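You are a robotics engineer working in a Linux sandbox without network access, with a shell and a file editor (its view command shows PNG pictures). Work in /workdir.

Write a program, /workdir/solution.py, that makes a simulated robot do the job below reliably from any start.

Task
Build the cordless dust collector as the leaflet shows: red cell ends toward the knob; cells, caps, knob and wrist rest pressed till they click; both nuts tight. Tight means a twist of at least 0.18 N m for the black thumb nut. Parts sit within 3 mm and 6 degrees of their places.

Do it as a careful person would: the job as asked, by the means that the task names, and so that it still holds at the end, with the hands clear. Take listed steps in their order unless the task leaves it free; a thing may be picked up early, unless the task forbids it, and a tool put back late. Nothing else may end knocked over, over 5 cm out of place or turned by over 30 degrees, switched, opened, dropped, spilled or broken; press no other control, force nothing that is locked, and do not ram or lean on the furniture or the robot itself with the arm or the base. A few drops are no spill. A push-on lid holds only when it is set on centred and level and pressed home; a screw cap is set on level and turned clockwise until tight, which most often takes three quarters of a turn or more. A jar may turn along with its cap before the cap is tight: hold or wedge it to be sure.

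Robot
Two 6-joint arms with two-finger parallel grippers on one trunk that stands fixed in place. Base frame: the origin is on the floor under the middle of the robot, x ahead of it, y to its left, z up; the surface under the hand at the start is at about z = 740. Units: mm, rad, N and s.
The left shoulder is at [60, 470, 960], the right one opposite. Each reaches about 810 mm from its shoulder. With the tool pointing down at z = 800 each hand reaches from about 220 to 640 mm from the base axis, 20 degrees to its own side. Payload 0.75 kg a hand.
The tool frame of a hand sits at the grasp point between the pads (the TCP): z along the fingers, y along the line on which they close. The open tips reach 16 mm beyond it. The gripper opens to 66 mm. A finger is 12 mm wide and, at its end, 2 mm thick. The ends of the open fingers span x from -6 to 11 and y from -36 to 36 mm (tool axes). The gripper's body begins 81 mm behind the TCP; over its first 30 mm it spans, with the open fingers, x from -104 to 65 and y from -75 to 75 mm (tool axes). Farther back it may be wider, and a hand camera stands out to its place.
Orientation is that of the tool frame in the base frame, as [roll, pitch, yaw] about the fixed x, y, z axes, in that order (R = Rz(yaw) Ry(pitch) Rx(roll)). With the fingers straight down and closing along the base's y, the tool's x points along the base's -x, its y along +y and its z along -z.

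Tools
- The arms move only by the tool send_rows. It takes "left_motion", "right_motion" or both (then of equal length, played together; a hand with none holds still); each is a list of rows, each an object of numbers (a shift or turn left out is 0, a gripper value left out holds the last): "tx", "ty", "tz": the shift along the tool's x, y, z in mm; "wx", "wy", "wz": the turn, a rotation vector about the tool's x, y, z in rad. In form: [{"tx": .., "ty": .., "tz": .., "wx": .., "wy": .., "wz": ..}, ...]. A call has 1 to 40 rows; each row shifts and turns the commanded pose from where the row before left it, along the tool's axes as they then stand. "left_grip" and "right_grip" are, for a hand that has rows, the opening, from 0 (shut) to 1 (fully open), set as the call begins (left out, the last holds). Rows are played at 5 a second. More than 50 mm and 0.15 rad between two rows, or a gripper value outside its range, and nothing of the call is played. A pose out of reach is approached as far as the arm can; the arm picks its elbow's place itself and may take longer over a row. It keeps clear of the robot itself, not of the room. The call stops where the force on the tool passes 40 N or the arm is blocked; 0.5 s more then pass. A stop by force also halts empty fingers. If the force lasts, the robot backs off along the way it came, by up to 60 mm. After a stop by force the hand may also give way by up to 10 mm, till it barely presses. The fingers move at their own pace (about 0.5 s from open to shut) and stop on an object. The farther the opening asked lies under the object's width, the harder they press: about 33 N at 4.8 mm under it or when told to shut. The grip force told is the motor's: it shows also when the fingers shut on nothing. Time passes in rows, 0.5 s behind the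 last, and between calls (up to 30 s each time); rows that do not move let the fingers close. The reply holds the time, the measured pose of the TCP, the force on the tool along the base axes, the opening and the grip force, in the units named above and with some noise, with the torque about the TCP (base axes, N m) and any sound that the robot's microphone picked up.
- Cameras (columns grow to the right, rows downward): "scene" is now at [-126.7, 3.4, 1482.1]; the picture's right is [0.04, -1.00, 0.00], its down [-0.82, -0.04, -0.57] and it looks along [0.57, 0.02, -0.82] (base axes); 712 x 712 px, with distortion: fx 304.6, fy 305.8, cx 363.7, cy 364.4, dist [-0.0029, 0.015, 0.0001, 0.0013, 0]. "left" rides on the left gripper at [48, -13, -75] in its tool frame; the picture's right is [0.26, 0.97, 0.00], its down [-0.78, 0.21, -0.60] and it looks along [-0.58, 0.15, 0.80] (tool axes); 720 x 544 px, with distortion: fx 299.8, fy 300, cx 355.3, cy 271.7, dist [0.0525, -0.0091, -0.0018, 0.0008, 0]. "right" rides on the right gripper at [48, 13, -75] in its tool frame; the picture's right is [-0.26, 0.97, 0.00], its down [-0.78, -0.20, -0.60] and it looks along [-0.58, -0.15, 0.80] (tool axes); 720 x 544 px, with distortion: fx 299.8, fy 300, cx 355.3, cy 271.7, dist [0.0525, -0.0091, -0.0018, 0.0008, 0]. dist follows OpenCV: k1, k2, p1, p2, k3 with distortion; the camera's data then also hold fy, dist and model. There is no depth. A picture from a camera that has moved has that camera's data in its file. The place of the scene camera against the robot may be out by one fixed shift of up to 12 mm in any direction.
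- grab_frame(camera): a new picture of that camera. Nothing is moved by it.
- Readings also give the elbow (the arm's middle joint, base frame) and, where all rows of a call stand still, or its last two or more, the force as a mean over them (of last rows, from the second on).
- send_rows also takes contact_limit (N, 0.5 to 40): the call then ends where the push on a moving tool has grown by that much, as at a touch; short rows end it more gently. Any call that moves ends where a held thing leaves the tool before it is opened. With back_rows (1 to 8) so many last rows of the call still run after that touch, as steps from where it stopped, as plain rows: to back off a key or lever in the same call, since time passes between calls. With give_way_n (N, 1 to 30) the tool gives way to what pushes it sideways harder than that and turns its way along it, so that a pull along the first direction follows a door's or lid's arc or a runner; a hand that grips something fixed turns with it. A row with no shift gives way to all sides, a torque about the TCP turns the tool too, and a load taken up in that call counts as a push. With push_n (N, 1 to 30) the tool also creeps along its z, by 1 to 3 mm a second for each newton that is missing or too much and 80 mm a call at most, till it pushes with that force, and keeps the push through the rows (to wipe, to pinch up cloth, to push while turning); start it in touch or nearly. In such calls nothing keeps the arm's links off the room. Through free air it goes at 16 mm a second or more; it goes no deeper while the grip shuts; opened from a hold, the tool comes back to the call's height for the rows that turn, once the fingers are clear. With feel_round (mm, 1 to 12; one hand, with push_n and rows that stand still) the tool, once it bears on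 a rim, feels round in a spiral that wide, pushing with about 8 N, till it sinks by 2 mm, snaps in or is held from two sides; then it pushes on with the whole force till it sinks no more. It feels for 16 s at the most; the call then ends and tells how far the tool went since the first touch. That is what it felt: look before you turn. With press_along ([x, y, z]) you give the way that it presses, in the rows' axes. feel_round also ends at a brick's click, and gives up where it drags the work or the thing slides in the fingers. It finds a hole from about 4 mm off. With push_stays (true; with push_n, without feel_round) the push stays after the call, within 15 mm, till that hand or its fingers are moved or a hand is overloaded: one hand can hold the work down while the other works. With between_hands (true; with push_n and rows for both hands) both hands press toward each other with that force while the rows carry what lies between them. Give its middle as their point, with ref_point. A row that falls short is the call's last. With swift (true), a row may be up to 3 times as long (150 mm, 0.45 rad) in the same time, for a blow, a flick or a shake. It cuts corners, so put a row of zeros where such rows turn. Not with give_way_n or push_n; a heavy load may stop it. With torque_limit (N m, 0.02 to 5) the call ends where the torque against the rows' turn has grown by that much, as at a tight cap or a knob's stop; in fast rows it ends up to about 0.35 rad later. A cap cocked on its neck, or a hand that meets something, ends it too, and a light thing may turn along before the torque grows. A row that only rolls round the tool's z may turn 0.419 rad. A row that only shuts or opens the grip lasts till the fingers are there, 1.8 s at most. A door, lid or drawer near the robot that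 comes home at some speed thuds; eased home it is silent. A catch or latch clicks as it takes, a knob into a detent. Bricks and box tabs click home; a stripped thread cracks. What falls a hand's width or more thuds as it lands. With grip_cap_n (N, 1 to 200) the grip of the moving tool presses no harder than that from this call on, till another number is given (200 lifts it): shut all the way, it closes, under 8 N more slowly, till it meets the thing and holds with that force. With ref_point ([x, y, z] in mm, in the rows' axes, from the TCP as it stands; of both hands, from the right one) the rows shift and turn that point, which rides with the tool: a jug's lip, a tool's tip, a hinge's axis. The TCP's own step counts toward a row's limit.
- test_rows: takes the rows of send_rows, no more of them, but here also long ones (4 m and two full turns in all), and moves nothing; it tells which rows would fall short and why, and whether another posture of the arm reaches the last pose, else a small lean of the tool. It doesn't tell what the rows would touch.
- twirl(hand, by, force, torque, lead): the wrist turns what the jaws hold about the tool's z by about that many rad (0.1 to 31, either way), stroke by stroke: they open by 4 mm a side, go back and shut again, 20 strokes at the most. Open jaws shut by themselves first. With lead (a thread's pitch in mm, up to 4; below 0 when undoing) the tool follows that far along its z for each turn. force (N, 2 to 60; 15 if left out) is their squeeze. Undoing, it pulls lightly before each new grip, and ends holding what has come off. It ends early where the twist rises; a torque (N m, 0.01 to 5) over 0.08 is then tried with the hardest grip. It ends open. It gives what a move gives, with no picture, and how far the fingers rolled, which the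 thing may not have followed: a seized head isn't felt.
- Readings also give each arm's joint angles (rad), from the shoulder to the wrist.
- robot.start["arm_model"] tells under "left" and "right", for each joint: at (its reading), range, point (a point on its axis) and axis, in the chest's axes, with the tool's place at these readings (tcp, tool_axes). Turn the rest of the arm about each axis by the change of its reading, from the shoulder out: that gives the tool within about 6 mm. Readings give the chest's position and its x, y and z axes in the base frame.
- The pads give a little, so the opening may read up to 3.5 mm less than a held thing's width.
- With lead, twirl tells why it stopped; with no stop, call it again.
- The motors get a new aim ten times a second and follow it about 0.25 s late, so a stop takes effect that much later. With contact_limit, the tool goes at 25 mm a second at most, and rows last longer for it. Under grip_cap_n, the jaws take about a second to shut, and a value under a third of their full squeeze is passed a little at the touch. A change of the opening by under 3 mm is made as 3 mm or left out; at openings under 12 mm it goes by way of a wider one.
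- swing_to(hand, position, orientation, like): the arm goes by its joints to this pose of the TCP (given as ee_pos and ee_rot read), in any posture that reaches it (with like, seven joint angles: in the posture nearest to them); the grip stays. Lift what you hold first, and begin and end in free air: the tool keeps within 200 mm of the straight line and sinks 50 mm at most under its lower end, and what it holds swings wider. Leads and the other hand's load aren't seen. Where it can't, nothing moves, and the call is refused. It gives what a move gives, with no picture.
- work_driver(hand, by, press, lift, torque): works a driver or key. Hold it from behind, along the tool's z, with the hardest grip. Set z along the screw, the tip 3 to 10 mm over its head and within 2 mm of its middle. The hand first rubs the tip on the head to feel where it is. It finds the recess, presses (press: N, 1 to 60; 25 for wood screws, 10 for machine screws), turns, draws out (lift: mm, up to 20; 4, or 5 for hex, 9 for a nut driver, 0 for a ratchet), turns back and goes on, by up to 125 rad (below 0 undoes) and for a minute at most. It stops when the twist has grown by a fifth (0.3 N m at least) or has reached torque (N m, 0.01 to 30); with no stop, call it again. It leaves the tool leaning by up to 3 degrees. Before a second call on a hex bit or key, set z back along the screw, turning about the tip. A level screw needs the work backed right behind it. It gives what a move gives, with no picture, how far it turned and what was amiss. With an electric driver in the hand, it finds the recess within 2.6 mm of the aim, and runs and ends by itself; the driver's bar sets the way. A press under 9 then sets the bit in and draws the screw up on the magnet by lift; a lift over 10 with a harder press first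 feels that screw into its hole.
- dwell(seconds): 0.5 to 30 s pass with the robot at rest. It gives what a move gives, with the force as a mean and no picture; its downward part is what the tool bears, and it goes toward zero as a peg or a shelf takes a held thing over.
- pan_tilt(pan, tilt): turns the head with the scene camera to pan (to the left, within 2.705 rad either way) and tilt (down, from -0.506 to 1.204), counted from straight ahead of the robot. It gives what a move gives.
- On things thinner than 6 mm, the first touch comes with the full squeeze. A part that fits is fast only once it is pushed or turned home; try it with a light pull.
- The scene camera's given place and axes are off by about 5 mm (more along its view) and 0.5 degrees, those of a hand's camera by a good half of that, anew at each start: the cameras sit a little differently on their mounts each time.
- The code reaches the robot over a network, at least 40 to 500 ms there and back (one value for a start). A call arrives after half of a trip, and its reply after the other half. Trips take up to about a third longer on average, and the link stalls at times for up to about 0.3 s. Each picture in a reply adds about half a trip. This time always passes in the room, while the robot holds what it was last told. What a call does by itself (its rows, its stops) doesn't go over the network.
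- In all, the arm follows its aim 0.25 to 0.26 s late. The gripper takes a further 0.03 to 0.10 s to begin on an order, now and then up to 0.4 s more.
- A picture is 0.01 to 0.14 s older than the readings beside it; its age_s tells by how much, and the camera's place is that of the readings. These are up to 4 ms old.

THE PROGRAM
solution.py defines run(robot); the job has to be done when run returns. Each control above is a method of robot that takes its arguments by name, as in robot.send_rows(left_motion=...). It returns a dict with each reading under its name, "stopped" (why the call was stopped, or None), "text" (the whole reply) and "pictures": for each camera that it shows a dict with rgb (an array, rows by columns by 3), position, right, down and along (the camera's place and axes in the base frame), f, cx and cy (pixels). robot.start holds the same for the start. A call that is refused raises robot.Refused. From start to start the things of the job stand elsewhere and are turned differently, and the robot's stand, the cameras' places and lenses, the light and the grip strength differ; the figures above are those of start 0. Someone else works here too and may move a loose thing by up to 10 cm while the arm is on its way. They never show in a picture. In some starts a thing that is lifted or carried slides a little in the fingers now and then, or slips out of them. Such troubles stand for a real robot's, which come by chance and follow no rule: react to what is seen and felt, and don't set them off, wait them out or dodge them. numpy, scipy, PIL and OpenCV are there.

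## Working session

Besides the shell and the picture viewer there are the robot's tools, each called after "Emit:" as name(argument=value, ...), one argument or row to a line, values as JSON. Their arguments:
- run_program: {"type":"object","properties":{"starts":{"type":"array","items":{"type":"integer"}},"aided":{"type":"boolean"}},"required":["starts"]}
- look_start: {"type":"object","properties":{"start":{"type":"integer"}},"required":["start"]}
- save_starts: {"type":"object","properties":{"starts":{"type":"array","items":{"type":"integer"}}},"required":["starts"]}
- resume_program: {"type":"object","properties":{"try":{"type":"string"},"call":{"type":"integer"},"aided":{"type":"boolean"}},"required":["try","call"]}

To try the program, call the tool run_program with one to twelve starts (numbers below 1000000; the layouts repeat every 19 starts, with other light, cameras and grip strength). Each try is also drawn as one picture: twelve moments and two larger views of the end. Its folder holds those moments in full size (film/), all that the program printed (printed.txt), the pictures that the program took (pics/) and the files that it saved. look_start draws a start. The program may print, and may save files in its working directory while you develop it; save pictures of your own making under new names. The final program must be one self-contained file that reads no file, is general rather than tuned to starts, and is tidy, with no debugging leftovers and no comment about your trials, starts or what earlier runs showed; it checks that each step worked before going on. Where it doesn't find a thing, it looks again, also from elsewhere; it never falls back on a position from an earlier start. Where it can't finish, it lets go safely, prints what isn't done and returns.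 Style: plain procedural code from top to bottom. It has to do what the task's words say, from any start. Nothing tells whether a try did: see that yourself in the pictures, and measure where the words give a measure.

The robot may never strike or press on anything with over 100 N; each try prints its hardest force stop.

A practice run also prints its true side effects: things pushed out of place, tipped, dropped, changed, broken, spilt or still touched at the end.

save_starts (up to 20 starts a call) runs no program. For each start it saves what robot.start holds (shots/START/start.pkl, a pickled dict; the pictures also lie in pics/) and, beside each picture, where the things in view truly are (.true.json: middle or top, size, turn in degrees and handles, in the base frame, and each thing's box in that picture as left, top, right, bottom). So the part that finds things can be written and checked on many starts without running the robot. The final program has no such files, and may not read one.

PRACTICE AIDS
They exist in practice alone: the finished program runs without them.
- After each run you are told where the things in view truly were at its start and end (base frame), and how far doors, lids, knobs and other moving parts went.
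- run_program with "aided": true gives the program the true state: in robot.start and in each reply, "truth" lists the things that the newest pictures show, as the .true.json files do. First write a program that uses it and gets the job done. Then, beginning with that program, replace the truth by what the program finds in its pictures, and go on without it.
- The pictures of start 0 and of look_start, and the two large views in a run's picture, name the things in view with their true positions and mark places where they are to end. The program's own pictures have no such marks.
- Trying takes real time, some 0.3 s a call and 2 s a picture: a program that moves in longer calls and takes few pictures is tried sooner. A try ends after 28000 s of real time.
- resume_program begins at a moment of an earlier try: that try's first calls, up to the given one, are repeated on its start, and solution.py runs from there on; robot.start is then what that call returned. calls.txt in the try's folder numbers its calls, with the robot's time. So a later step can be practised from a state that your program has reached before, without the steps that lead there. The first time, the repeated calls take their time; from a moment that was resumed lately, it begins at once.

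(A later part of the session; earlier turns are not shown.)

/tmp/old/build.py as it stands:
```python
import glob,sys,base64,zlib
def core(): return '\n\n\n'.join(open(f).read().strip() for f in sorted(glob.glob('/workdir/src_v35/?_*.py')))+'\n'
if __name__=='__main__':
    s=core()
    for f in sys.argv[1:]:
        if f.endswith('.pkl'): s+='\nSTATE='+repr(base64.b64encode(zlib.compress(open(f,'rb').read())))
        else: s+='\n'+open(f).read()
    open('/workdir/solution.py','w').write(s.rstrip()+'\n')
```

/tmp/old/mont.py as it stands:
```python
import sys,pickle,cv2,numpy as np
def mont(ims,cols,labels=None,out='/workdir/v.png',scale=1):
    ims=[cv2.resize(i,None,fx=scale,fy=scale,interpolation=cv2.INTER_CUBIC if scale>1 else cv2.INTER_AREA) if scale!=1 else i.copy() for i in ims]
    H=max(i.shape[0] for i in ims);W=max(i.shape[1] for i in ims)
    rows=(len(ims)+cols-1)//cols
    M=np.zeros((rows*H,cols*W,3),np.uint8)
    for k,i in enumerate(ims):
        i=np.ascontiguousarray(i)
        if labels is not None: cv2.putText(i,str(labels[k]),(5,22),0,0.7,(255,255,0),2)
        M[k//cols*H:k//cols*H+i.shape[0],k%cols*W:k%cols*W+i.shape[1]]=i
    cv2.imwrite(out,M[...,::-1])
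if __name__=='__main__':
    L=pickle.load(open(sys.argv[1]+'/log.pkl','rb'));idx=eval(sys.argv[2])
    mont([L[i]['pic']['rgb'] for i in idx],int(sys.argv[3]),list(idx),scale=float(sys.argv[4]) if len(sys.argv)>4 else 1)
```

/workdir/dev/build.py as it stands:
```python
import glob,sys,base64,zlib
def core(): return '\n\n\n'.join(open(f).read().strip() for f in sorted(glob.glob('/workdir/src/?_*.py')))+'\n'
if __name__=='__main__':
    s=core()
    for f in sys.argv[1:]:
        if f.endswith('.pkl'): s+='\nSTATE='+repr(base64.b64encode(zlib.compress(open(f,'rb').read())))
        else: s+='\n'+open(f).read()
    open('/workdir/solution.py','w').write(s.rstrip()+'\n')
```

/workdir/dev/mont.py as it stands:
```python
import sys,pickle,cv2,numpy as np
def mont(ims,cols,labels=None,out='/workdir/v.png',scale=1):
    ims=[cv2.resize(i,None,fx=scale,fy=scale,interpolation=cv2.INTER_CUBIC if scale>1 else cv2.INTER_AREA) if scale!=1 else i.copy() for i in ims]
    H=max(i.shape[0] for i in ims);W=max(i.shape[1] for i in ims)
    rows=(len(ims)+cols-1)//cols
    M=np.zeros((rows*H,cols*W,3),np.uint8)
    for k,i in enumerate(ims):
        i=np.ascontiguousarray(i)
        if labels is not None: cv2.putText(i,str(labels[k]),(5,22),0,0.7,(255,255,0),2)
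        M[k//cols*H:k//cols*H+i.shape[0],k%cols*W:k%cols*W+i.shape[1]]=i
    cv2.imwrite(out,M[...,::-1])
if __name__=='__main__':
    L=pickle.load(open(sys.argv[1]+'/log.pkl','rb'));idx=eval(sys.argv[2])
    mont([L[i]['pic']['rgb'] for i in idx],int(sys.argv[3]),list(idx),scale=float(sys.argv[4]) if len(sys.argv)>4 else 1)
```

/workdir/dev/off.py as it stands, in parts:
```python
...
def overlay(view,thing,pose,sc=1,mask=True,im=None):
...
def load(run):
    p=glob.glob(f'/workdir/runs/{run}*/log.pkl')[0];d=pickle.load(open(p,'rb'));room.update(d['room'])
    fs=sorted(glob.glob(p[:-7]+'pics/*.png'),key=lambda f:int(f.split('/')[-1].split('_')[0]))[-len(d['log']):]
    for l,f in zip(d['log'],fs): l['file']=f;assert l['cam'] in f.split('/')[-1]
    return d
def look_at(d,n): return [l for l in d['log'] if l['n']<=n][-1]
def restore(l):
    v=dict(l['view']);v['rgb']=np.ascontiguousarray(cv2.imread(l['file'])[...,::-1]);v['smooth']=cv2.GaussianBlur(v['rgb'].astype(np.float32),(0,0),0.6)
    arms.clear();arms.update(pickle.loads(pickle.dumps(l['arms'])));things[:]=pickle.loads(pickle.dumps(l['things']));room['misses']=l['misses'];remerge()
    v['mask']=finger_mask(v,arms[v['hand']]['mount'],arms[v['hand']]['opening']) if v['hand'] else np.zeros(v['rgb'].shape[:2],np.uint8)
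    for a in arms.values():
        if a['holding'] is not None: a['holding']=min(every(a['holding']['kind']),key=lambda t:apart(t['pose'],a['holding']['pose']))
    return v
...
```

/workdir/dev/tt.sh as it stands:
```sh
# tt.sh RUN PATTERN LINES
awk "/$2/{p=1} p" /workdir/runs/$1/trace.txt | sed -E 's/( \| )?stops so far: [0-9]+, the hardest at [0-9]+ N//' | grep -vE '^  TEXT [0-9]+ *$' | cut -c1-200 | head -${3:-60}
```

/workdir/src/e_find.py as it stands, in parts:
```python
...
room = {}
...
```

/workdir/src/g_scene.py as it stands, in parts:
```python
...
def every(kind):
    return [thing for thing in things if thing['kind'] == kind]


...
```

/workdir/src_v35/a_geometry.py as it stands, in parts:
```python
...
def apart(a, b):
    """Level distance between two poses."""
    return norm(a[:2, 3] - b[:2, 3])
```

View /workdir/v.png

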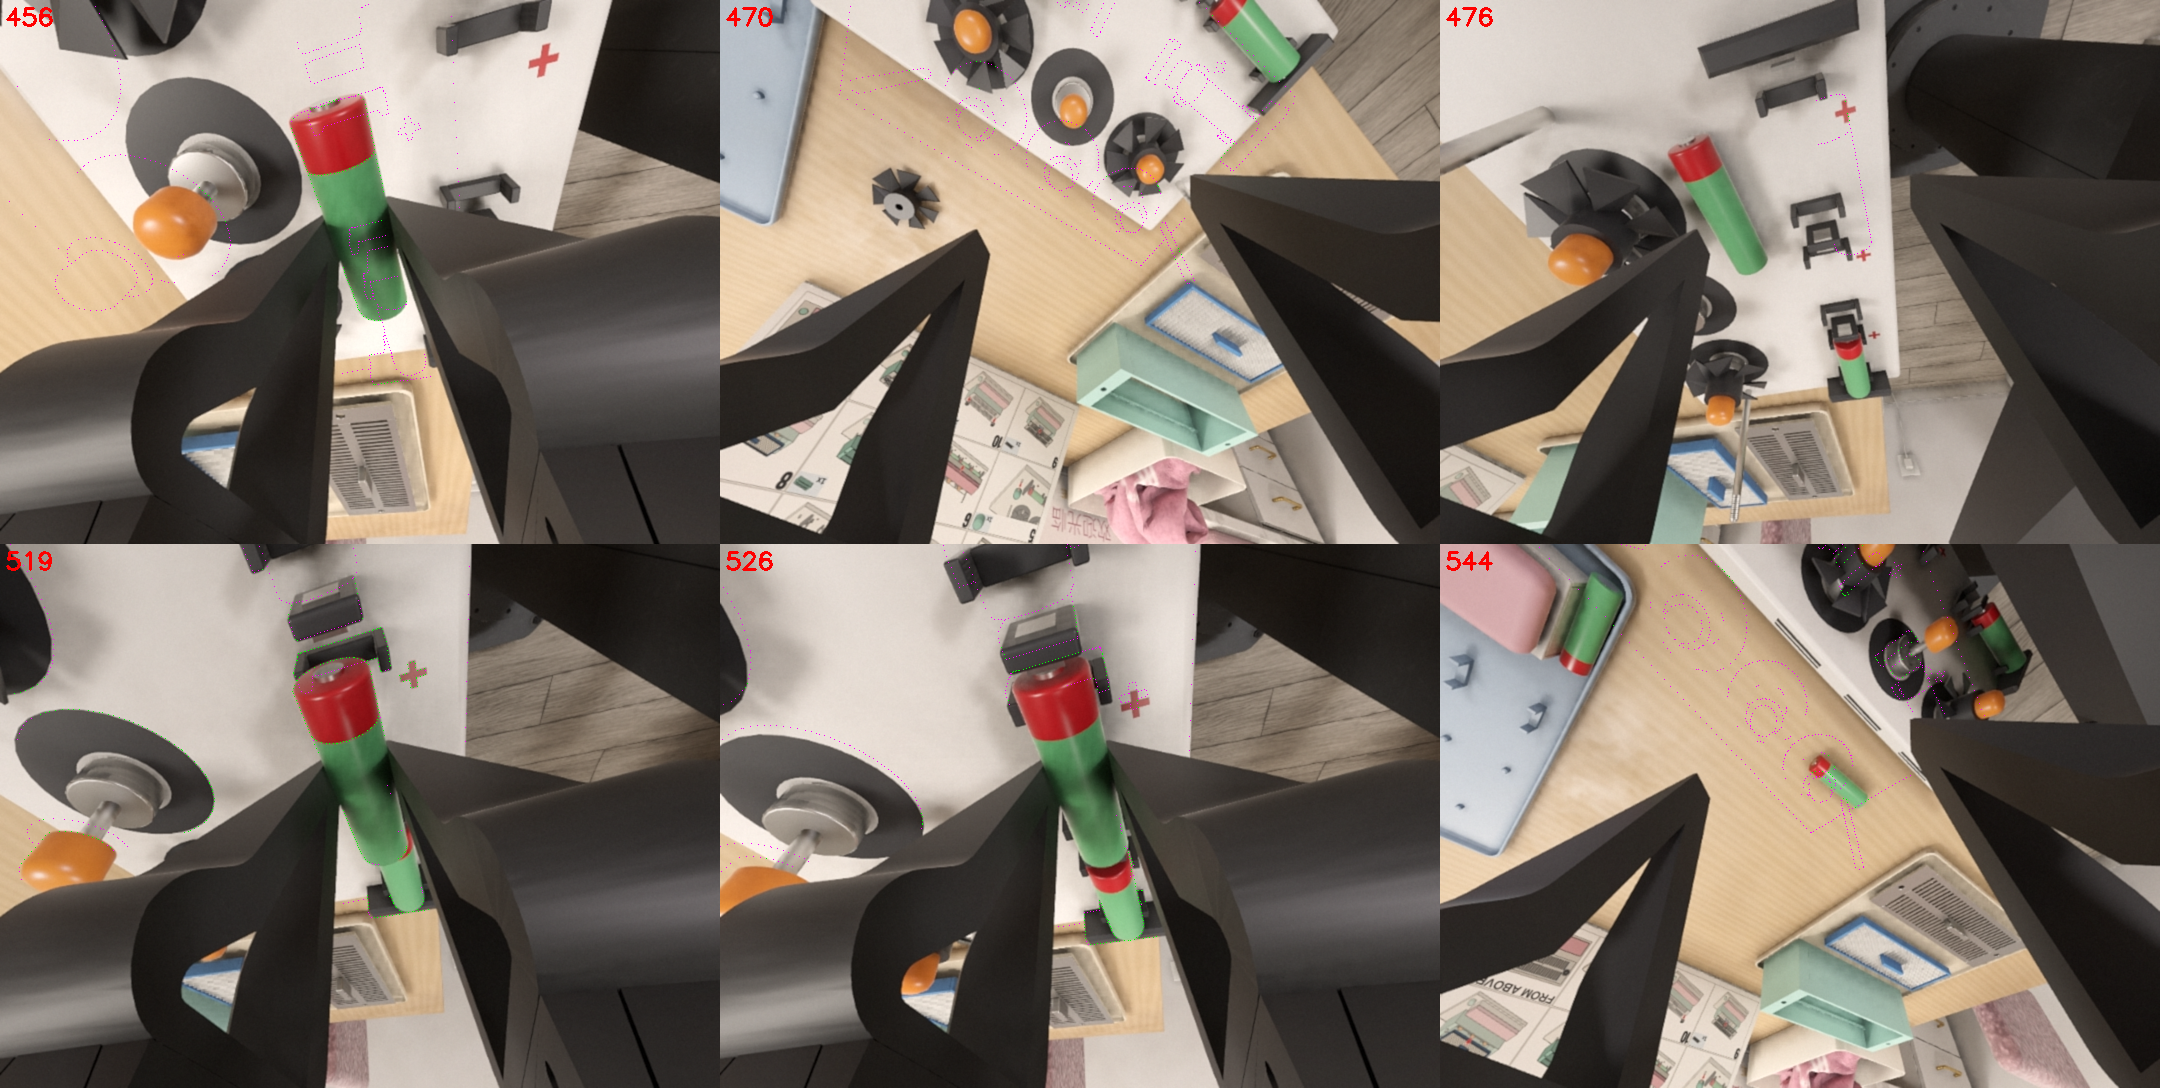

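```bash
cd /workdir/dev && cat > t41.py <<'E'
from off import *
ims=[];cache={}
for item in sys.argv[2].split(','):
    run,n=item.split(':') if ':' in item else (sys.argv[1],item);n=int(n)
    d=cache.get(run) or load(run);cache={run:d};room.update(d['room'])
    l=look_at(d,n);v=restore(l);im=None
    for k in sys.argv[3].split(','):
        F=[f for f in l['fits'] if f['kind']==k]
        if F:
            f=max(F,key=lambda f:f['share']*(f['count']>=12));t=min(every(k) or [dict(kind=k,pose=f['pose'])],key=lambda t:apart(t['pose'],f['pose']))
            if apart(t['pose'],f['pose'])>40: t=dict(kind=k)
            t['pose']=f['pose'];im=overlay(v,t,f['pose'],1,mask=False,im=im)
    if im is None: im=v['rgb'].copy()
    cv2.putText(im,str(l['n']),(5,25),0,.8,(255,0,0),2);ims.append(im)
h=max(i.shape[0] for i in ims);w=max(i.shape[1] for i in ims);ims=[np.pad(i,((0,h-i.shape[0]),(0,w-i.shape[1]),(0,0))) for i in ims]
c=2 if len(ims) in(2,4) else 3
while len(ims)%c and len(ims)>1: ims.append(ims[0]*0)
o=np.vstack([np.hstack(ims[i:i+c]) for i in range(0,len(ims),c)])[...,::-1]
if o.shape[1]>1500: o=cv2.resize(o,None,fx=1500/o.shape[1],fy=1500/o.shape[1],interpolation=cv2.INTER_AREA)
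cv2.imwrite('/workdir/v.png',o)
E
python3 t41.py 038_start50 113,115,126,291,543,545 rotor,cell && echo ok
```

```text
ok
```

View /workdir/v.png

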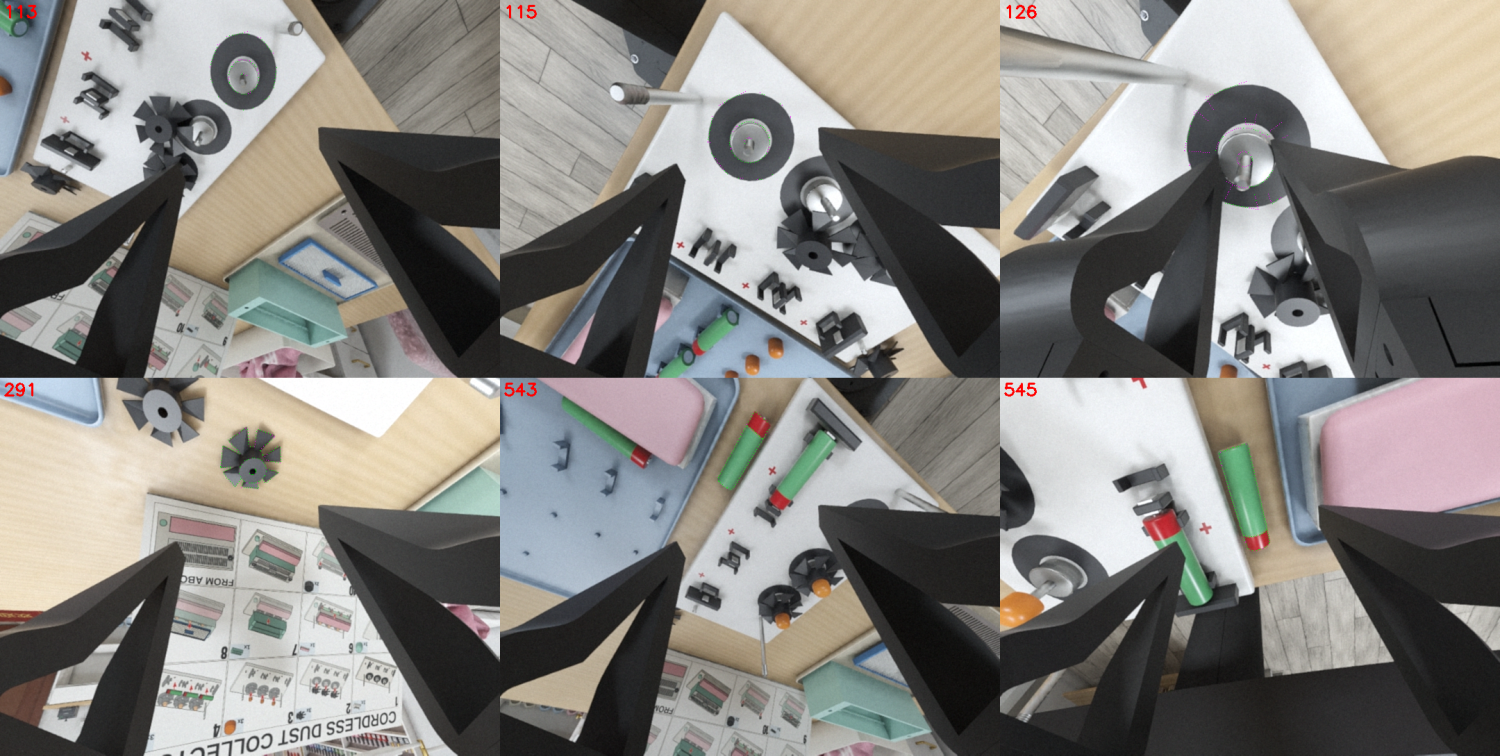

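```bash
cd /workdir && for f in runs/03[2-8]*/trace.txt; do awk -v f=$(basename $(dirname $f)) '/^PLAN/{k=$2;n=$0;sub(/.*call /,"",n);p=0} /^  (push|sway)/{p=1} /^  held/{if(!p){s=$0;gsub(/[][]/,"",s);split(s,a," ");if(a[3]^2+a[4]^2+a[5]^2>4||a[6]^2+a[7]^2+a[8]^2>9)print f,k,n,$0}} /slipped out|not in the fingers/{print f,k,$0}' $f; done | cut -c1-130 | grep -v '038_start50 rotor'
```

```text
034_start39 grille 396 t 645.2   held 0.51/444 [8.0 0.2 0.5 -0.0 -0.3 -0.1]
034_start45 cell ## 203 Trying again: the cell is not in the fingers as it should be.
034_start49 knob 313 t 474.7   held 0.19/6 [0.4 1.5 1.3 0.1 -0.0 0.0]
034_start49 rest 338 t 513.3   held 0.80/89 [0.6 -0.3 0.3 0.1 9.8 0.4]
035_start41 cell ## 207 Trying again: the cell slipped out.
035_start41 grille 405 t 754.0   held 0.80/214 [-6.9 0.1 0.1 0.2 -0.2 -0.2]
035_start41 grille 541 t 1127.7   held 0.78/208 [-7.0 -0.1 0.1 0.2 -0.1 -0.1]
035_start41 grille 677 t 1480.9   held 0.75/202 [-6.7 0.0 -2.2 0.2 0.1 0.1]
035_start41 grille 799 t 1803.5   held 0.75/202 [-6.9 -0.2 -0.0 0.4 0.1 -0.1]
035_start41 grille 1046 t 2431.3   held 0.76/205 [-7.0 -0.1 -0.0 0.3 0.0 -0.1]
035_start41 grille 1288 t 3054.5   held 0.73/199 [21.0 0.4 0.3 -0.2 -0.2 0.3]
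035_start43 cell 299 t 502.2   held 0.76/63 [2.9 0.0 0.3 0.0 -1.1 -0.6]
035_start43 grille ## 517 Trying again: the grille slipped out.
035_start44 rest 385 t 619.6   held 1.00/83 [-1.2 0.0 -2.0 0.0 2.6 -0.1]
035_start44 nut 717 t 1304.6   held 0.71/29 [-0.6 -1.5 -0.4 -4.3 4.3 0.1]
035_start45 rotor 66 t 132.3   held 0.80/160 [-2.0 0.3 0.6 0.0 0.5 -2.0]
035_start45 filter 361 t 577.0   held 1.00/60 [-0.4 -0.3 -7.2 -0.5 0.0 0.1]
035_start47 rotor 55 t 117.1   held 0.85/101 [0.2 0.0 -1.6 0.3 0.1 -3.3]
035_start47 cell 275 t 447.9   held 0.90/60 [-0.1 -0.0 0.2 -0.0 3.0 0.1]
035_start47 rest 334 t 546.8   held 0.84/79 [-11.6 -0.1 -2.8 -0.3 -1.2 -0.0]
035_start47 grille 430 t 704.3   held 0.81/211 [-6.8 0.0 0.0 -0.4 -0.1 0.3]
035_start48 cell ## 247 Trying again: the cell slipped out.
035_start48 knob 328 t 495.1   held 0.91/31 [0.0 0.4 -2.2 -0.3 0.0 -0.0]
035_start48 nut 482 t 684.1   held 0.93/41 [-1.7 -0.2 -1.1 -0.6 2.1 0.0]
035_start48 nut 482 t 684.1   held 0.90/35 [-0.9 -0.0 -2.2 -0.1 0.2 -0.0]
035_start49 cell 265 t 409.0   held 0.95/63 [-0.2 -0.1 0.9 0.0 3.7 0.0]
035_start55 rest 350 t 542.6   held 0.73/65 [6.0 1.0 -0.8 -0.1 7.3 0.9]
035_start55 rest 398 t 618.3   held 0.63/57 [-2.2 0.3 1.2 -0.1 8.3 0.4]
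035_start55 rest 398 t 618.3   held 0.59/57 [2.0 -0.1 -0.1 -0.0 -4.6 -0.5]
035_start55 rest 398 t 618.3   held 0.64/60 [1.7 0.1 -0.1 -0.0 -3.9 -0.0]
038_start41 housing 328 t 603.4   held 0.93/62 [-0.4 -0.2 -6.3 -0.1 0.4 0.1]
038_start45 rotor 57 t 124.8   held 0.68/101 [-0.1 0.1 -3.2 0.7 0.1 -3.4]
038_start45 cell ## 304 Trying again: the cell slipped out.
038_start45 cell ## 339 Trying again: the cell is not in the fingers as it should be.
038_start45 cell ## 340 Trying again: the cell slipped out.
038_start49 cell ## 218 Trying again: the cell slipped out.
038_start49 cell ## 884 Trying again: the cell slipped out.
038_start49 housing ## 1075 Trying again: the housing slipped out.
038_start51 cell 479 t 781.6   held 0.86/76 [-3.4 -0.3 2.4 0.1 1.5 -0.3]
```

```bash
cd /workdir && grep -vE '^  (push|off_seat|stroke|at |TEXT.*heard: snap)' runs/038_start51/trace.txt | awk '/DROPPED 579/{f=1} f' | cut -c1-150 | head -90; cd dev;  python3 t41.py 038_start51 598,651,655,970,1038,1040 knob,rest,nut
```

```text
DROPPED 579 knob [379.0 -133.2 871.0]
## 579 Trying again: let go on purpose.
TRUTH
 confirm 588 knob False 0.00/0 [378.9 -133.3 744.0] [0.0 0.0 0.0] tilt 0.0
 confirm 592 knob True 1.00/22 [408.0 -202.0 744.0] [5.5 -3.9 0.5] tilt 0.0
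PLAN knob cost 0.0 right lean 0 along 0 [413.5 -205.9] ->  [126.0 -54.0] call 592 t 959.5
## 600 Trying again: the fingers did not get down beside the knob.
PLAN knob cost 0.0 right lean 0 along 0 [413.8 -206.5] ->  [126.0 -54.0] call 605 t 979.9
 grasp 613 [0.3 0.6 0.2 0.1 -0.0 -0.1] 22.8
RECOVERED knob
CP 630 install knob
PLAN rest cost 0.4 right lean 8 along 0 [306.0 -208.0] ->  [-18.0 -54.0] call 630 t 1013.7
 grasp 637 [0.1 0.9 1.4 0.1 -0.0 0.1] 55.4
DROPPED 643 rest [340.3 -80.9 905.4]
## 643 Trying again: let go on purpose.
TRUTH [442.0 -157.0 779.0] tilt 176 yaw -152.0
 confirm 652 rest False 0.10/10 [340.6 -80.8 744.0] [0.0 0.0 0.0] tilt 0.0
FOUND None housing[548.0 424.0 744.0] filter[432.0 408.0 752.0] grille[324.0 402.0 752.0] nut[348.0 -364.0 740.0] nut[494.0 -364.0 740.0]
## 675 Trying again: no rest was found.
FOUND None housing[548.0 424.0 744.0] filter[432.0 408.0 752.0] grille[324.0 402.0 752.0] nut[350.0 -366.0 740.0] nut[494.0 -364.0 740.0]
## 698 Trying again: no rest was found.
FOUND None housing[548.0 424.0 744.0] filter[432.0 408.0 752.0] grille[324.0 402.0 752.0] nut[350.0 -366.0 740.0] nut[494.0 -362.0 740.0]
## 721 Trying again: no rest was found.
SKIPPED rest
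CP 723 install rest
DRAG? -0.0 0 0j 0.0
CP 723 arrange ('housing', 'filter', 'grille', 'nut')
PLAN housing cost 0.1 left lean 0 along 0 [548.0 424.0] ->  [-18.0 40.0] call 723 t 1206.7
 notice 725 housing True 0.86/285 [548.0 424.0 744.0] [-4.1 -11.1 -0.1] tilt 0.0
 grasp 729 [0.9 0.2 -0.0 0.0 0.1 -0.0] 3.4
  TEXT 734 heard: thud
DROPPED 735 housing [468.1 223.9 892.2]
## 735 Trying again: let go on purpose.
TRUTH [528.0 267.0 787.0] tilt 5 yaw -94.0
 confirm 743 housing False 0.29/62 [468.1 223.8 740.0] [0.0 0.0 0.0] tilt 0.0
 confirm 747 housing False 0.62/115 [536.0 304.0 744.0] [0.0 0.0 0.0] tilt 0.0
 confirm 751 housing True 1.00/220 [536.0 282.0 740.0] [-12.0 -11.1 11.1] tilt 5.0
PLAN housing cost 0.1 left lean 5 along 0 [524.0 270.9] ->  [-18.0 40.0] call 751 t 1255.3
 grasp 757 [-0.6 1.2 -2.3 0.2 0.1 0.2] 3.4
RECOVERED housing
CP 782 install housing
PLAN filter cost 0.1 left lean 0 along 0 [432.0 408.0] ->  [-18.0 40.0] call 782 t 1294.5
 grasp 789 [2.2 -0.7 1.5 -0.2 -0.4 0.3] 4.8
DROPPED 795 filter [390.5 166.6 881.4]
## 795 Trying again: let go on purpose.
TRUTH [439.0 227.0 761.0] tilt 5 yaw -70.0
 confirm 803 filter False 0.68/63 [390.4 166.6 760.0] [0.0 0.0 0.0] tilt 0.0
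 confirm 807 filter True 0.98/130 [434.0 230.0 740.0] [0.2 -1.1 10.0] tilt 5.0
PLAN filter cost 0.0 left lean 5 along 0 [434.2 228.9] ->  [-18.0 40.0] call 807 t 1330.7
 grasp 813 [0.9 -0.3 -0.1 -0.1 -0.2 -0.1] 4.8
RECOVERED filter
CP 832 install filter
PLAN grille cost 0.1 left lean 0 along 0 [324.0 402.0] ->  [-18.0 40.0] call 832 t 1358.3
 grasp 839 [-0.3 -0.1 -0.2 0.1 0.2 -0.1] 7.3
  held 0.64/173 [-0.3 -0.3 0.1 0.1 0.1 0.1]
DROPPED 845 grille [379.9 200.3 897.5]
## 845 Trying again: let go on purpose.
TRUTH [409.0 277.0 764.0] tilt 7 yaw -35.0
 confirm 853 grille False 0.60/21 [379.6 200.2 760.0] [0.0 0.0 0.0] tilt 0.0
 confirm 857 grille True 0.97/214 [444.0 252.0 740.0] [-39.1 25.5 17.2] tilt 8.0
PLAN grille cost 0.0 left lean 8 along 0 [404.9 277.5] ->  [-18.0 40.0] call 857 t 1396.5
 grasp 863 [-0.2 -0.6 0.4 0.0 -0.0 0.1] 7.3
  held 0.64/174 [0.8 -0.6 0.3 0.0 0.2 0.0]
RECOVERED grille
CP 881 install grille
PLAN nut cost 3.2 right lean 15 along 0 [350.0 -366.0] -> stop [-130.5 40.0] call 881 t 1426.0
 grasp 890 [0.6 0.7 -0.7 0.2 -0.1 0.1] 24.7
  TEXT 895 heard: thud
DROPPED 896 nut [442.6 -214.2 888.1]
## 896 Trying again: let go on purpose.
TRUTH [416.0 -289.0 751.0] tilt 0 yaw -171.0 [504.0 -366.0 747.0] tilt 0 yaw 104.0
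PLAN nut cost 3.3 right lean 15 along 0 [494.0 -362.0] -> stop [-130.5 40.0] call 902 t 1462.1
 notice 905 nut True 0.90/45 [494.0 -362.0 740.0] [7.5 -3.3 1.8] tilt 0.0
 grasp 908 [2.3 -0.2 1.2 0.0 -0.4 0.1] 24.8
  held 0.91/43 [-0.3 -0.5 0.2 -2.1 0.5 -0.0]
PLAN nut cost 0.0 left lean 0 along 0 [378.9 60.0] ->  [-130.5 40.0] call 919 t 1489.8
 grasp 927 [-1.0 1.9 -2.1 0.0 0.4 -0.2] 24.1
RECOVERED nut
CP 944 install nut
 confirm 947 nut False 0.23/7 [442.8 -213.8 744.0] [0.0 0.0 0.0] tilt 0.0
 confirm 951 nut True 0.97/29 [418.0 -286.0 744.0] [-5.6 -1.4 0.2] tilt 0.0
PLAN nut cost 0.2 right lean 8 along 0 [412.4 -287.4] ->  [94.5 40.0] call 951 t 1536.2
 grasp 956 [-0.1 0.2 0.1 0.1 -0.1 0.1] 24.1
DROPPED 962 nut [432.5 -105.5 876.9]
## 962 Trying again: let go on purpose.
TRUTH [420.0 -183.0 791.0] tilt 91 yaw -16.0 [342.0 225.0 848.0] tilt 0 yaw 88.0
 confirm 971 nut False 0.22/5 [432.7 -105.6 744.0] [0.0 0.0 0.0] tilt 0.0
 confirm 975 nut False 0.57/17 [432.0 -196.0 744.0] [0.0 0.0 0.0] tilt 0.0
 confirm 977 nut False 0.23/7 [400.0 -138.0 744.0] [0.0 0.0 0.0] tilt 0.0
 confirm 981 nut False 0.48/11 [444.0 -200.0 744.0] [0.0 0.0 0.0] tilt 0.0
```

View /workdir/v.png

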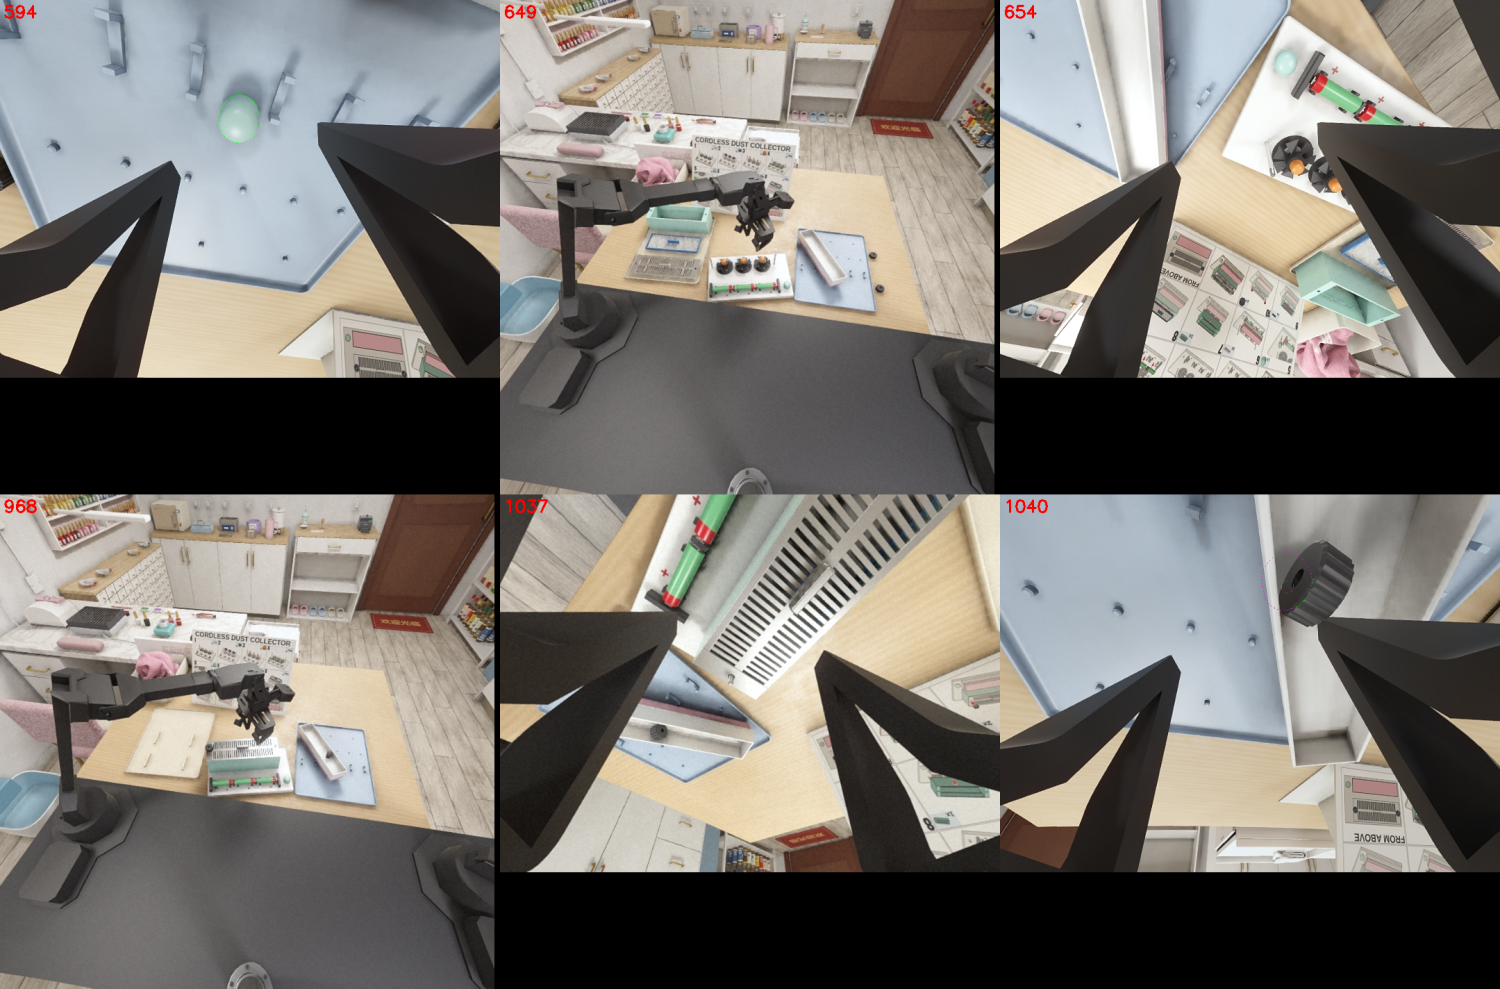

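```bash
cd /workdir && bash dev/tt.sh 038_start46 'PLAN knob' 48 | cut -c1-150; echo; awk '/PLAN nut/{f=1} f' runs/038_start41/trace.txt | head -12 | cut -c1-150; echo;  awk '/## 1075/{f=1} f' runs/038_start49/trace.txt | grep -vE '^  (push|off_seat|at )' | head -48 | cut -c1-150; cd dev; python3 t41.py 038_start49 191,321,368,1295,038_start41:422,038_start46:372 cell,nut,knob
```

```text
PLAN knob cost 2.1 right lean 8 along 0 [499.3 -324.4] ->  [126.0 -54.0] call 353 t 514.2
 grasp 361 [-0.9 -0.3 -1.0 -0.1 0.5 0.3] 22.4
  push 5 373 [-13.5 -3.6 -1.3] -> [-12.4 -2.3 -1.5] F [-3.0 2.2 11.8]
  push 10 374 [-12.4 -2.3 -1.5] -> [-12.1 -2.2 -1.8] F [-7.6 -12.5 23.0]
  push 18 375 [-12.1 -2.2 -1.8] -> [-12.0 -2.2 -2.0] F [-8.1 -13.3 29.7]
  push 26 376 [-12.0 -2.2 -2.0] -> [-11.4 -2.4 -3.9] F [-7.7 -13.4 34.8]
  TEXT 377 row 3 (right hand): the force on the tool passed its limit at 42 N (the readings are from after the stop)
  push 32 377 [-11.4 -2.4 -3.9] -> [-12.2 -2.4 -4.0] F [1.0 2.4 2.2]
  off_seat 382 knob inf 0.05/2 [-0.1 -1.2 -0.6 0.0 0.0 -0.0] 
  off_seat 385 knob inf 0.08/2 [0.1 -0.7 -0.3 0.0 0.0 -0.2] 
  off_seat 387 knob inf 0.00/0 [0.0 0.0 0.0 -0.0 -0.0 -0.0] 
## 387 Trying again: the knob is not home.
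PLAN knob cost 0.1 left lean 1 along 0 [259.8 102.5] ->  [126.0 -54.0] call 391 t 578.5
 grasp 398 [-0.4 -0.2 0.4 -0.0 -0.0 -0.0] 22.4
  push 5 410 [0.1 -0.3 8.2] -> [-0.3 0.5 4.5] F [2.6 -3.8 2.4]
  TEXT 412 heard: snap
  push 10 412 [0.1 -0.4 0.8] -> [-0.0 0.2 -0.4] F [2.2 -2.9 15.8]
  off_seat 416 knob 0.2 1.00/34 [-0.1 0.2 -0.1 -0.4 -0.2 0.4] clicked
CP 416 install knob
PLAN rest cost 3.0 left lean 27 along -35 [312.0 -168.0] ->  [-18.0 -54.0] call 416 t 604.9
 grasp 424 [1.0 0.4 0.8 -0.3 -0.3 0.1] 55.4
  push 5 436 [0.8 -0.9 16.9] -> [-0.5 1.3 10.0] F [3.4 -2.8 2.6]
  push 10 438 [0.5 0.6 0.9] -> [0.0 0.9 0.3] F [1.6 0.8 15.2]
  TEXT 439 heard: snap
  push 18 439 [0.0 0.9 0.3] -> [0.1 1.2 -0.5] F [7.4 0.8 20.3]
  off_seat 443 rest 0.4 0.96/100 [0.0 -0.4 -0.1 -0.1 0.0 0.4] clicked
CP 443 install rest
DRAG? 4.3 0 (10+120j) 27.4
 grasp 450 [0.1 -0.7 -0.3 0.2 0.1 -0.2] 24.6
 dragged [4.4 118.5] 28.6
DRAG? -0.0 0 0j 0.0
CP 456 arrange ('housing', 'filter', 'grille', 'nut')
PLAN housing cost 0.3 left lean 0 along 0 [546.0 458.0] ->  [-18.0 40.0] call 456 t 654.8
 notice 459 housing True 0.99/144 [546.0 458.0 744.0] [1.2 -15.8 -1.3] tilt 0.0
 grasp 464 [1.2 1.7 -0.6 0.2 -0.2 0.1] 3.3
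  push 5 476 [0.6 -1.2 87.4] -> [0.2 -0.2 86.5] F [4.1 -1.9 11.9]
  TEXT 477 the left : [-4.4, 3.5, -73.9]
  base 0.72/105 [1.0 -3.8 0.9 -0.2 0.0 0.1]
  push 4 480 [-1.7 0.0 -0.2] -> [-1.6 0.1 -0.2] F [2.0 -2.9 19.1]
  off_seat 485 housing 1.3 0.90/121 [-0.4 -0.2 0.0 -0.2 -0.6 -0.2] 
CP 485 install housing
PLAN filter cost 0.3 left lean 0 along 0 [428.0 446.0] ->  [-18.0 40.0] call 485 t 702.9
 grasp 492 [1.2 0.2 -0.5 -0.0 -0.2 0.1] 4.8
  push 5 504 [1.2 0.7 26.9] -> [0.4 0.9 23.0] F [1.6 -2.4 5.4]
  sway 0.04 507 [0.8 -1.5 14.1] -> [-2.1 -0.3 11.1 0.2 0.0 -0.4] F [3.4 -2.8 0.8]
  push 4 510 [-1.1 -1.2 3.6] -> [-0.8 -0.5 1.3] F [0.1 -0.7 7.8]
  off_seat 514 filter 0.9 1.00/104 [0.8 0.4 0.5 -0.3 0.1 0.1] 
CP 514 install filter

PLAN nut cost 1.2 right lean 21 along 0 [423.6 -342.1] ->  [94.5 40.0] call 416 t 766.4
## 427 Trying again: the fingers did not get down beside the nut.
PLAN nut cost 1.3 right lean 21 along 0 [422.2 -342.1] ->  [94.5 40.0] call 432 t 810.9
 grasp 437 [2.4 0.4 -0.1 -0.1 -0.5 -0.0] 24.9
  push 5 449 [0.8 0.8 13.5] -> [0.7 0.8 13.6] F [-4.7 -5.5 7.1]
  TEXT 450 the right : [-1.6, -3.5, -6.5] | row 3 (right hand): sank
  push 4 453 [-0.2 -0.9 6.0] -> [-0.3 -1.0 6.0] F [-0.6 -0.6 15.6]
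STROKE left 15 2.24
 grasp 464 [-1.0 1.0 -5.5 0.5 0.6 0.2] 24.9
  stroke 465 h 6.2 0.79/42 turned 2.11 False tq 0.17 moved [1.2 0.8 0.5] base [376.2 -13.3 -4.6]
  base 0.85/84 [-1.3 2.2 0.2 0.1 0.2 0.5]
 grasp 474 [-0.0 1.8 -0.5 0.3 0.2 0.3] 24.6

## 1075 Trying again: the housing slipped out.
 confirm 1083 housing False 0.29/70 [649.9 375.4 744.5] [0.0 0.0 0.0] tilt 0.0
 confirm 1089 housing True 0.97/284 [588.0 376.0 744.0] [-24.5 -11.7 17.0] tilt 23.0
PLAN housing cost 0.3 left lean 24 along 0 [563.5 364.3] ->  [-18.0 40.0] call 1089 t 1995.4
 grasp 1094 [-1.6 1.0 -1.0 0.3 0.4 0.0] 3.4
CP 1119 install housing
PLAN filter cost 0.1 left lean 0 along 0 [544.0 314.0] ->  [-18.0 40.0] call 1119 t 2037.6
 grasp 1125 [-0.8 -1.5 -0.2 -0.1 0.2 -0.0] 4.8
  sway 0.04 1138 [1.3 -3.5 11.7] -> [-1.6 -2.9 9.1 -0.3 0.4 -0.2] F [-7.4 11.1 1.4]
CP 1146 install filter
PLAN grille cost 0.1 left lean 0 along 0 [432.0 354.0] ->  [-18.0 40.0] call 1146 t 2078.8
 grasp 1152 [-0.4 1.2 0.6 0.3 0.2 -0.1] 7.3
  held 0.64/179 [0.9 -0.2 0.0 0.1 -0.0 0.2]
CP 1171 install grille
PLAN nut cost 2.6 right lean 32 along 0 [578.6 -282.2] ->  [94.5 40.0] call 1171 t 2110.2
 notice 1174 nut True 0.93/42 [578.6 -282.2 743.7] [7.8 -3.2 0.3] tilt 0.0
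 grasp 1178 [-0.8 -0.4 -1.3 -0.1 0.3 0.6] 24.2
STROKE left 0 5.670000000000001
 grasp 1203 [0.7 -0.1 0.3 0.0 -0.0 0.0] 24.7
  stroke 1205 h 5.8 0.80/45 turned 5.59 False tq 0.1 0.15 moved [-0.2 0.1 -1.1] base [422.4 39.7 95.0]
 grasp 1215 [0.1 -0.8 0.0 -0.1 0.0 0.0] 24.8
  stroke 1217 h 4.6 0.78/42 turned 5.59 False tq 0.12 0.06 moved [0.4 0.5 -1.2] base [422.5 39.7 94.9]
 grasp 1229 [-0.0 -0.3 -0.8 -0.3 -0.0 0.4] 24.1
  stroke 1231 h 4.0 0.80/44 turned 5.60 False tq 0.1 0.1 moved [0.1 0.2 -0.6] base [422.3 39.8 95.0]
 grasp 1241 [0.4 -0.2 -0.4 -0.1 -0.1 -0.0] 24.6
  stroke 1243 h 3.0 0.78/43 turned 5.60 False tq 0.16 0.13 moved [0.3 0.1 -0.9] base [422.0 40.0 95.1]
 grasp 1252 [0.1 0.4 -1.0 0.1 0.2 0.1] 24.8
  stroke 1254 h 1.9 0.80/44 turned 5.60 False tq 0.05 0.14 moved [-0.1 -0.4 -1.0] base [422.4 40.0 95.2]
 grasp 1263 [0.5 -0.7 -0.0 0.1 -0.2 -0.2] 24.2
  stroke 1265 h 1.2 0.78/43 turned 5.59 False tq 0.17 0.14 moved [0.6 0.6 -0.9] base [422.6 40.0 95.2]
 grasp 1275 [0.6 -0.3 0.1 -0.1 -0.2 -0.1] 24.6
  TEXT 1277 row 38 (left hand): the held thing left the tool
  stroke 1277 h 0.6 0.69/38 turned 5.39 True tq 0.15 -0.08 moved [5.1 -0.4 0.6] base [422.1 40.1 95.1]
  base 0.81/125 [7.4 6.2 0.3 0.0 0.0 2.0]
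 grasp 1287 [-0.3 0.9 -1.6 0.1 -0.0 -0.0] 24.2
  stroke 1289 h -0.2 0.63/34 turned 0.11 True tq 0.5 0.61 moved [0.3 -0.2 -0.1] base [415.4 46.9 97.1]
CP 1291 install nut
PLAN nut cost 0.1 right lean 0 along 0 [617.0 -419.7] ->  [-130.5 40.0] call 1291 t 2419.0
 notice 1295 nut False 0.16/7 [617.0 -419.7 740.0] [0.0 0.0 0.0] tilt 0.0
## 1295 Trying again: the nut is not where it was.
 confirm 1303 nut False 0.16/4 [617.0 -419.7 740.0] [0.0 0.0 0.0] tilt 0.0
 confirm 1307 nut True 1.00/28 [634.0 -490.0 740.0] [-0.2 -0.3 0.6] tilt 0.0
PLAN nut cost 0.1 right lean 0 along 0 [633.8 -490.3] ->  [-130.5 40.0] call 1307 t 2457.5
 grasp 1312 [-0.2 2.1 -0.8 0.4 -0.1 0.0] 24.6
  base 0.61/138 [0.9 2.5 -0.5 0.2 0.1 0.2]
  TEXT 1325 the right : [-2.1, -0.6, -6.3] | row 3 (right hand): sank
STROKE right 0 5.74
 grasp 1338 [-0.9 -0.1 0.4 -0.1 0.2 -0.1] 24.8
```

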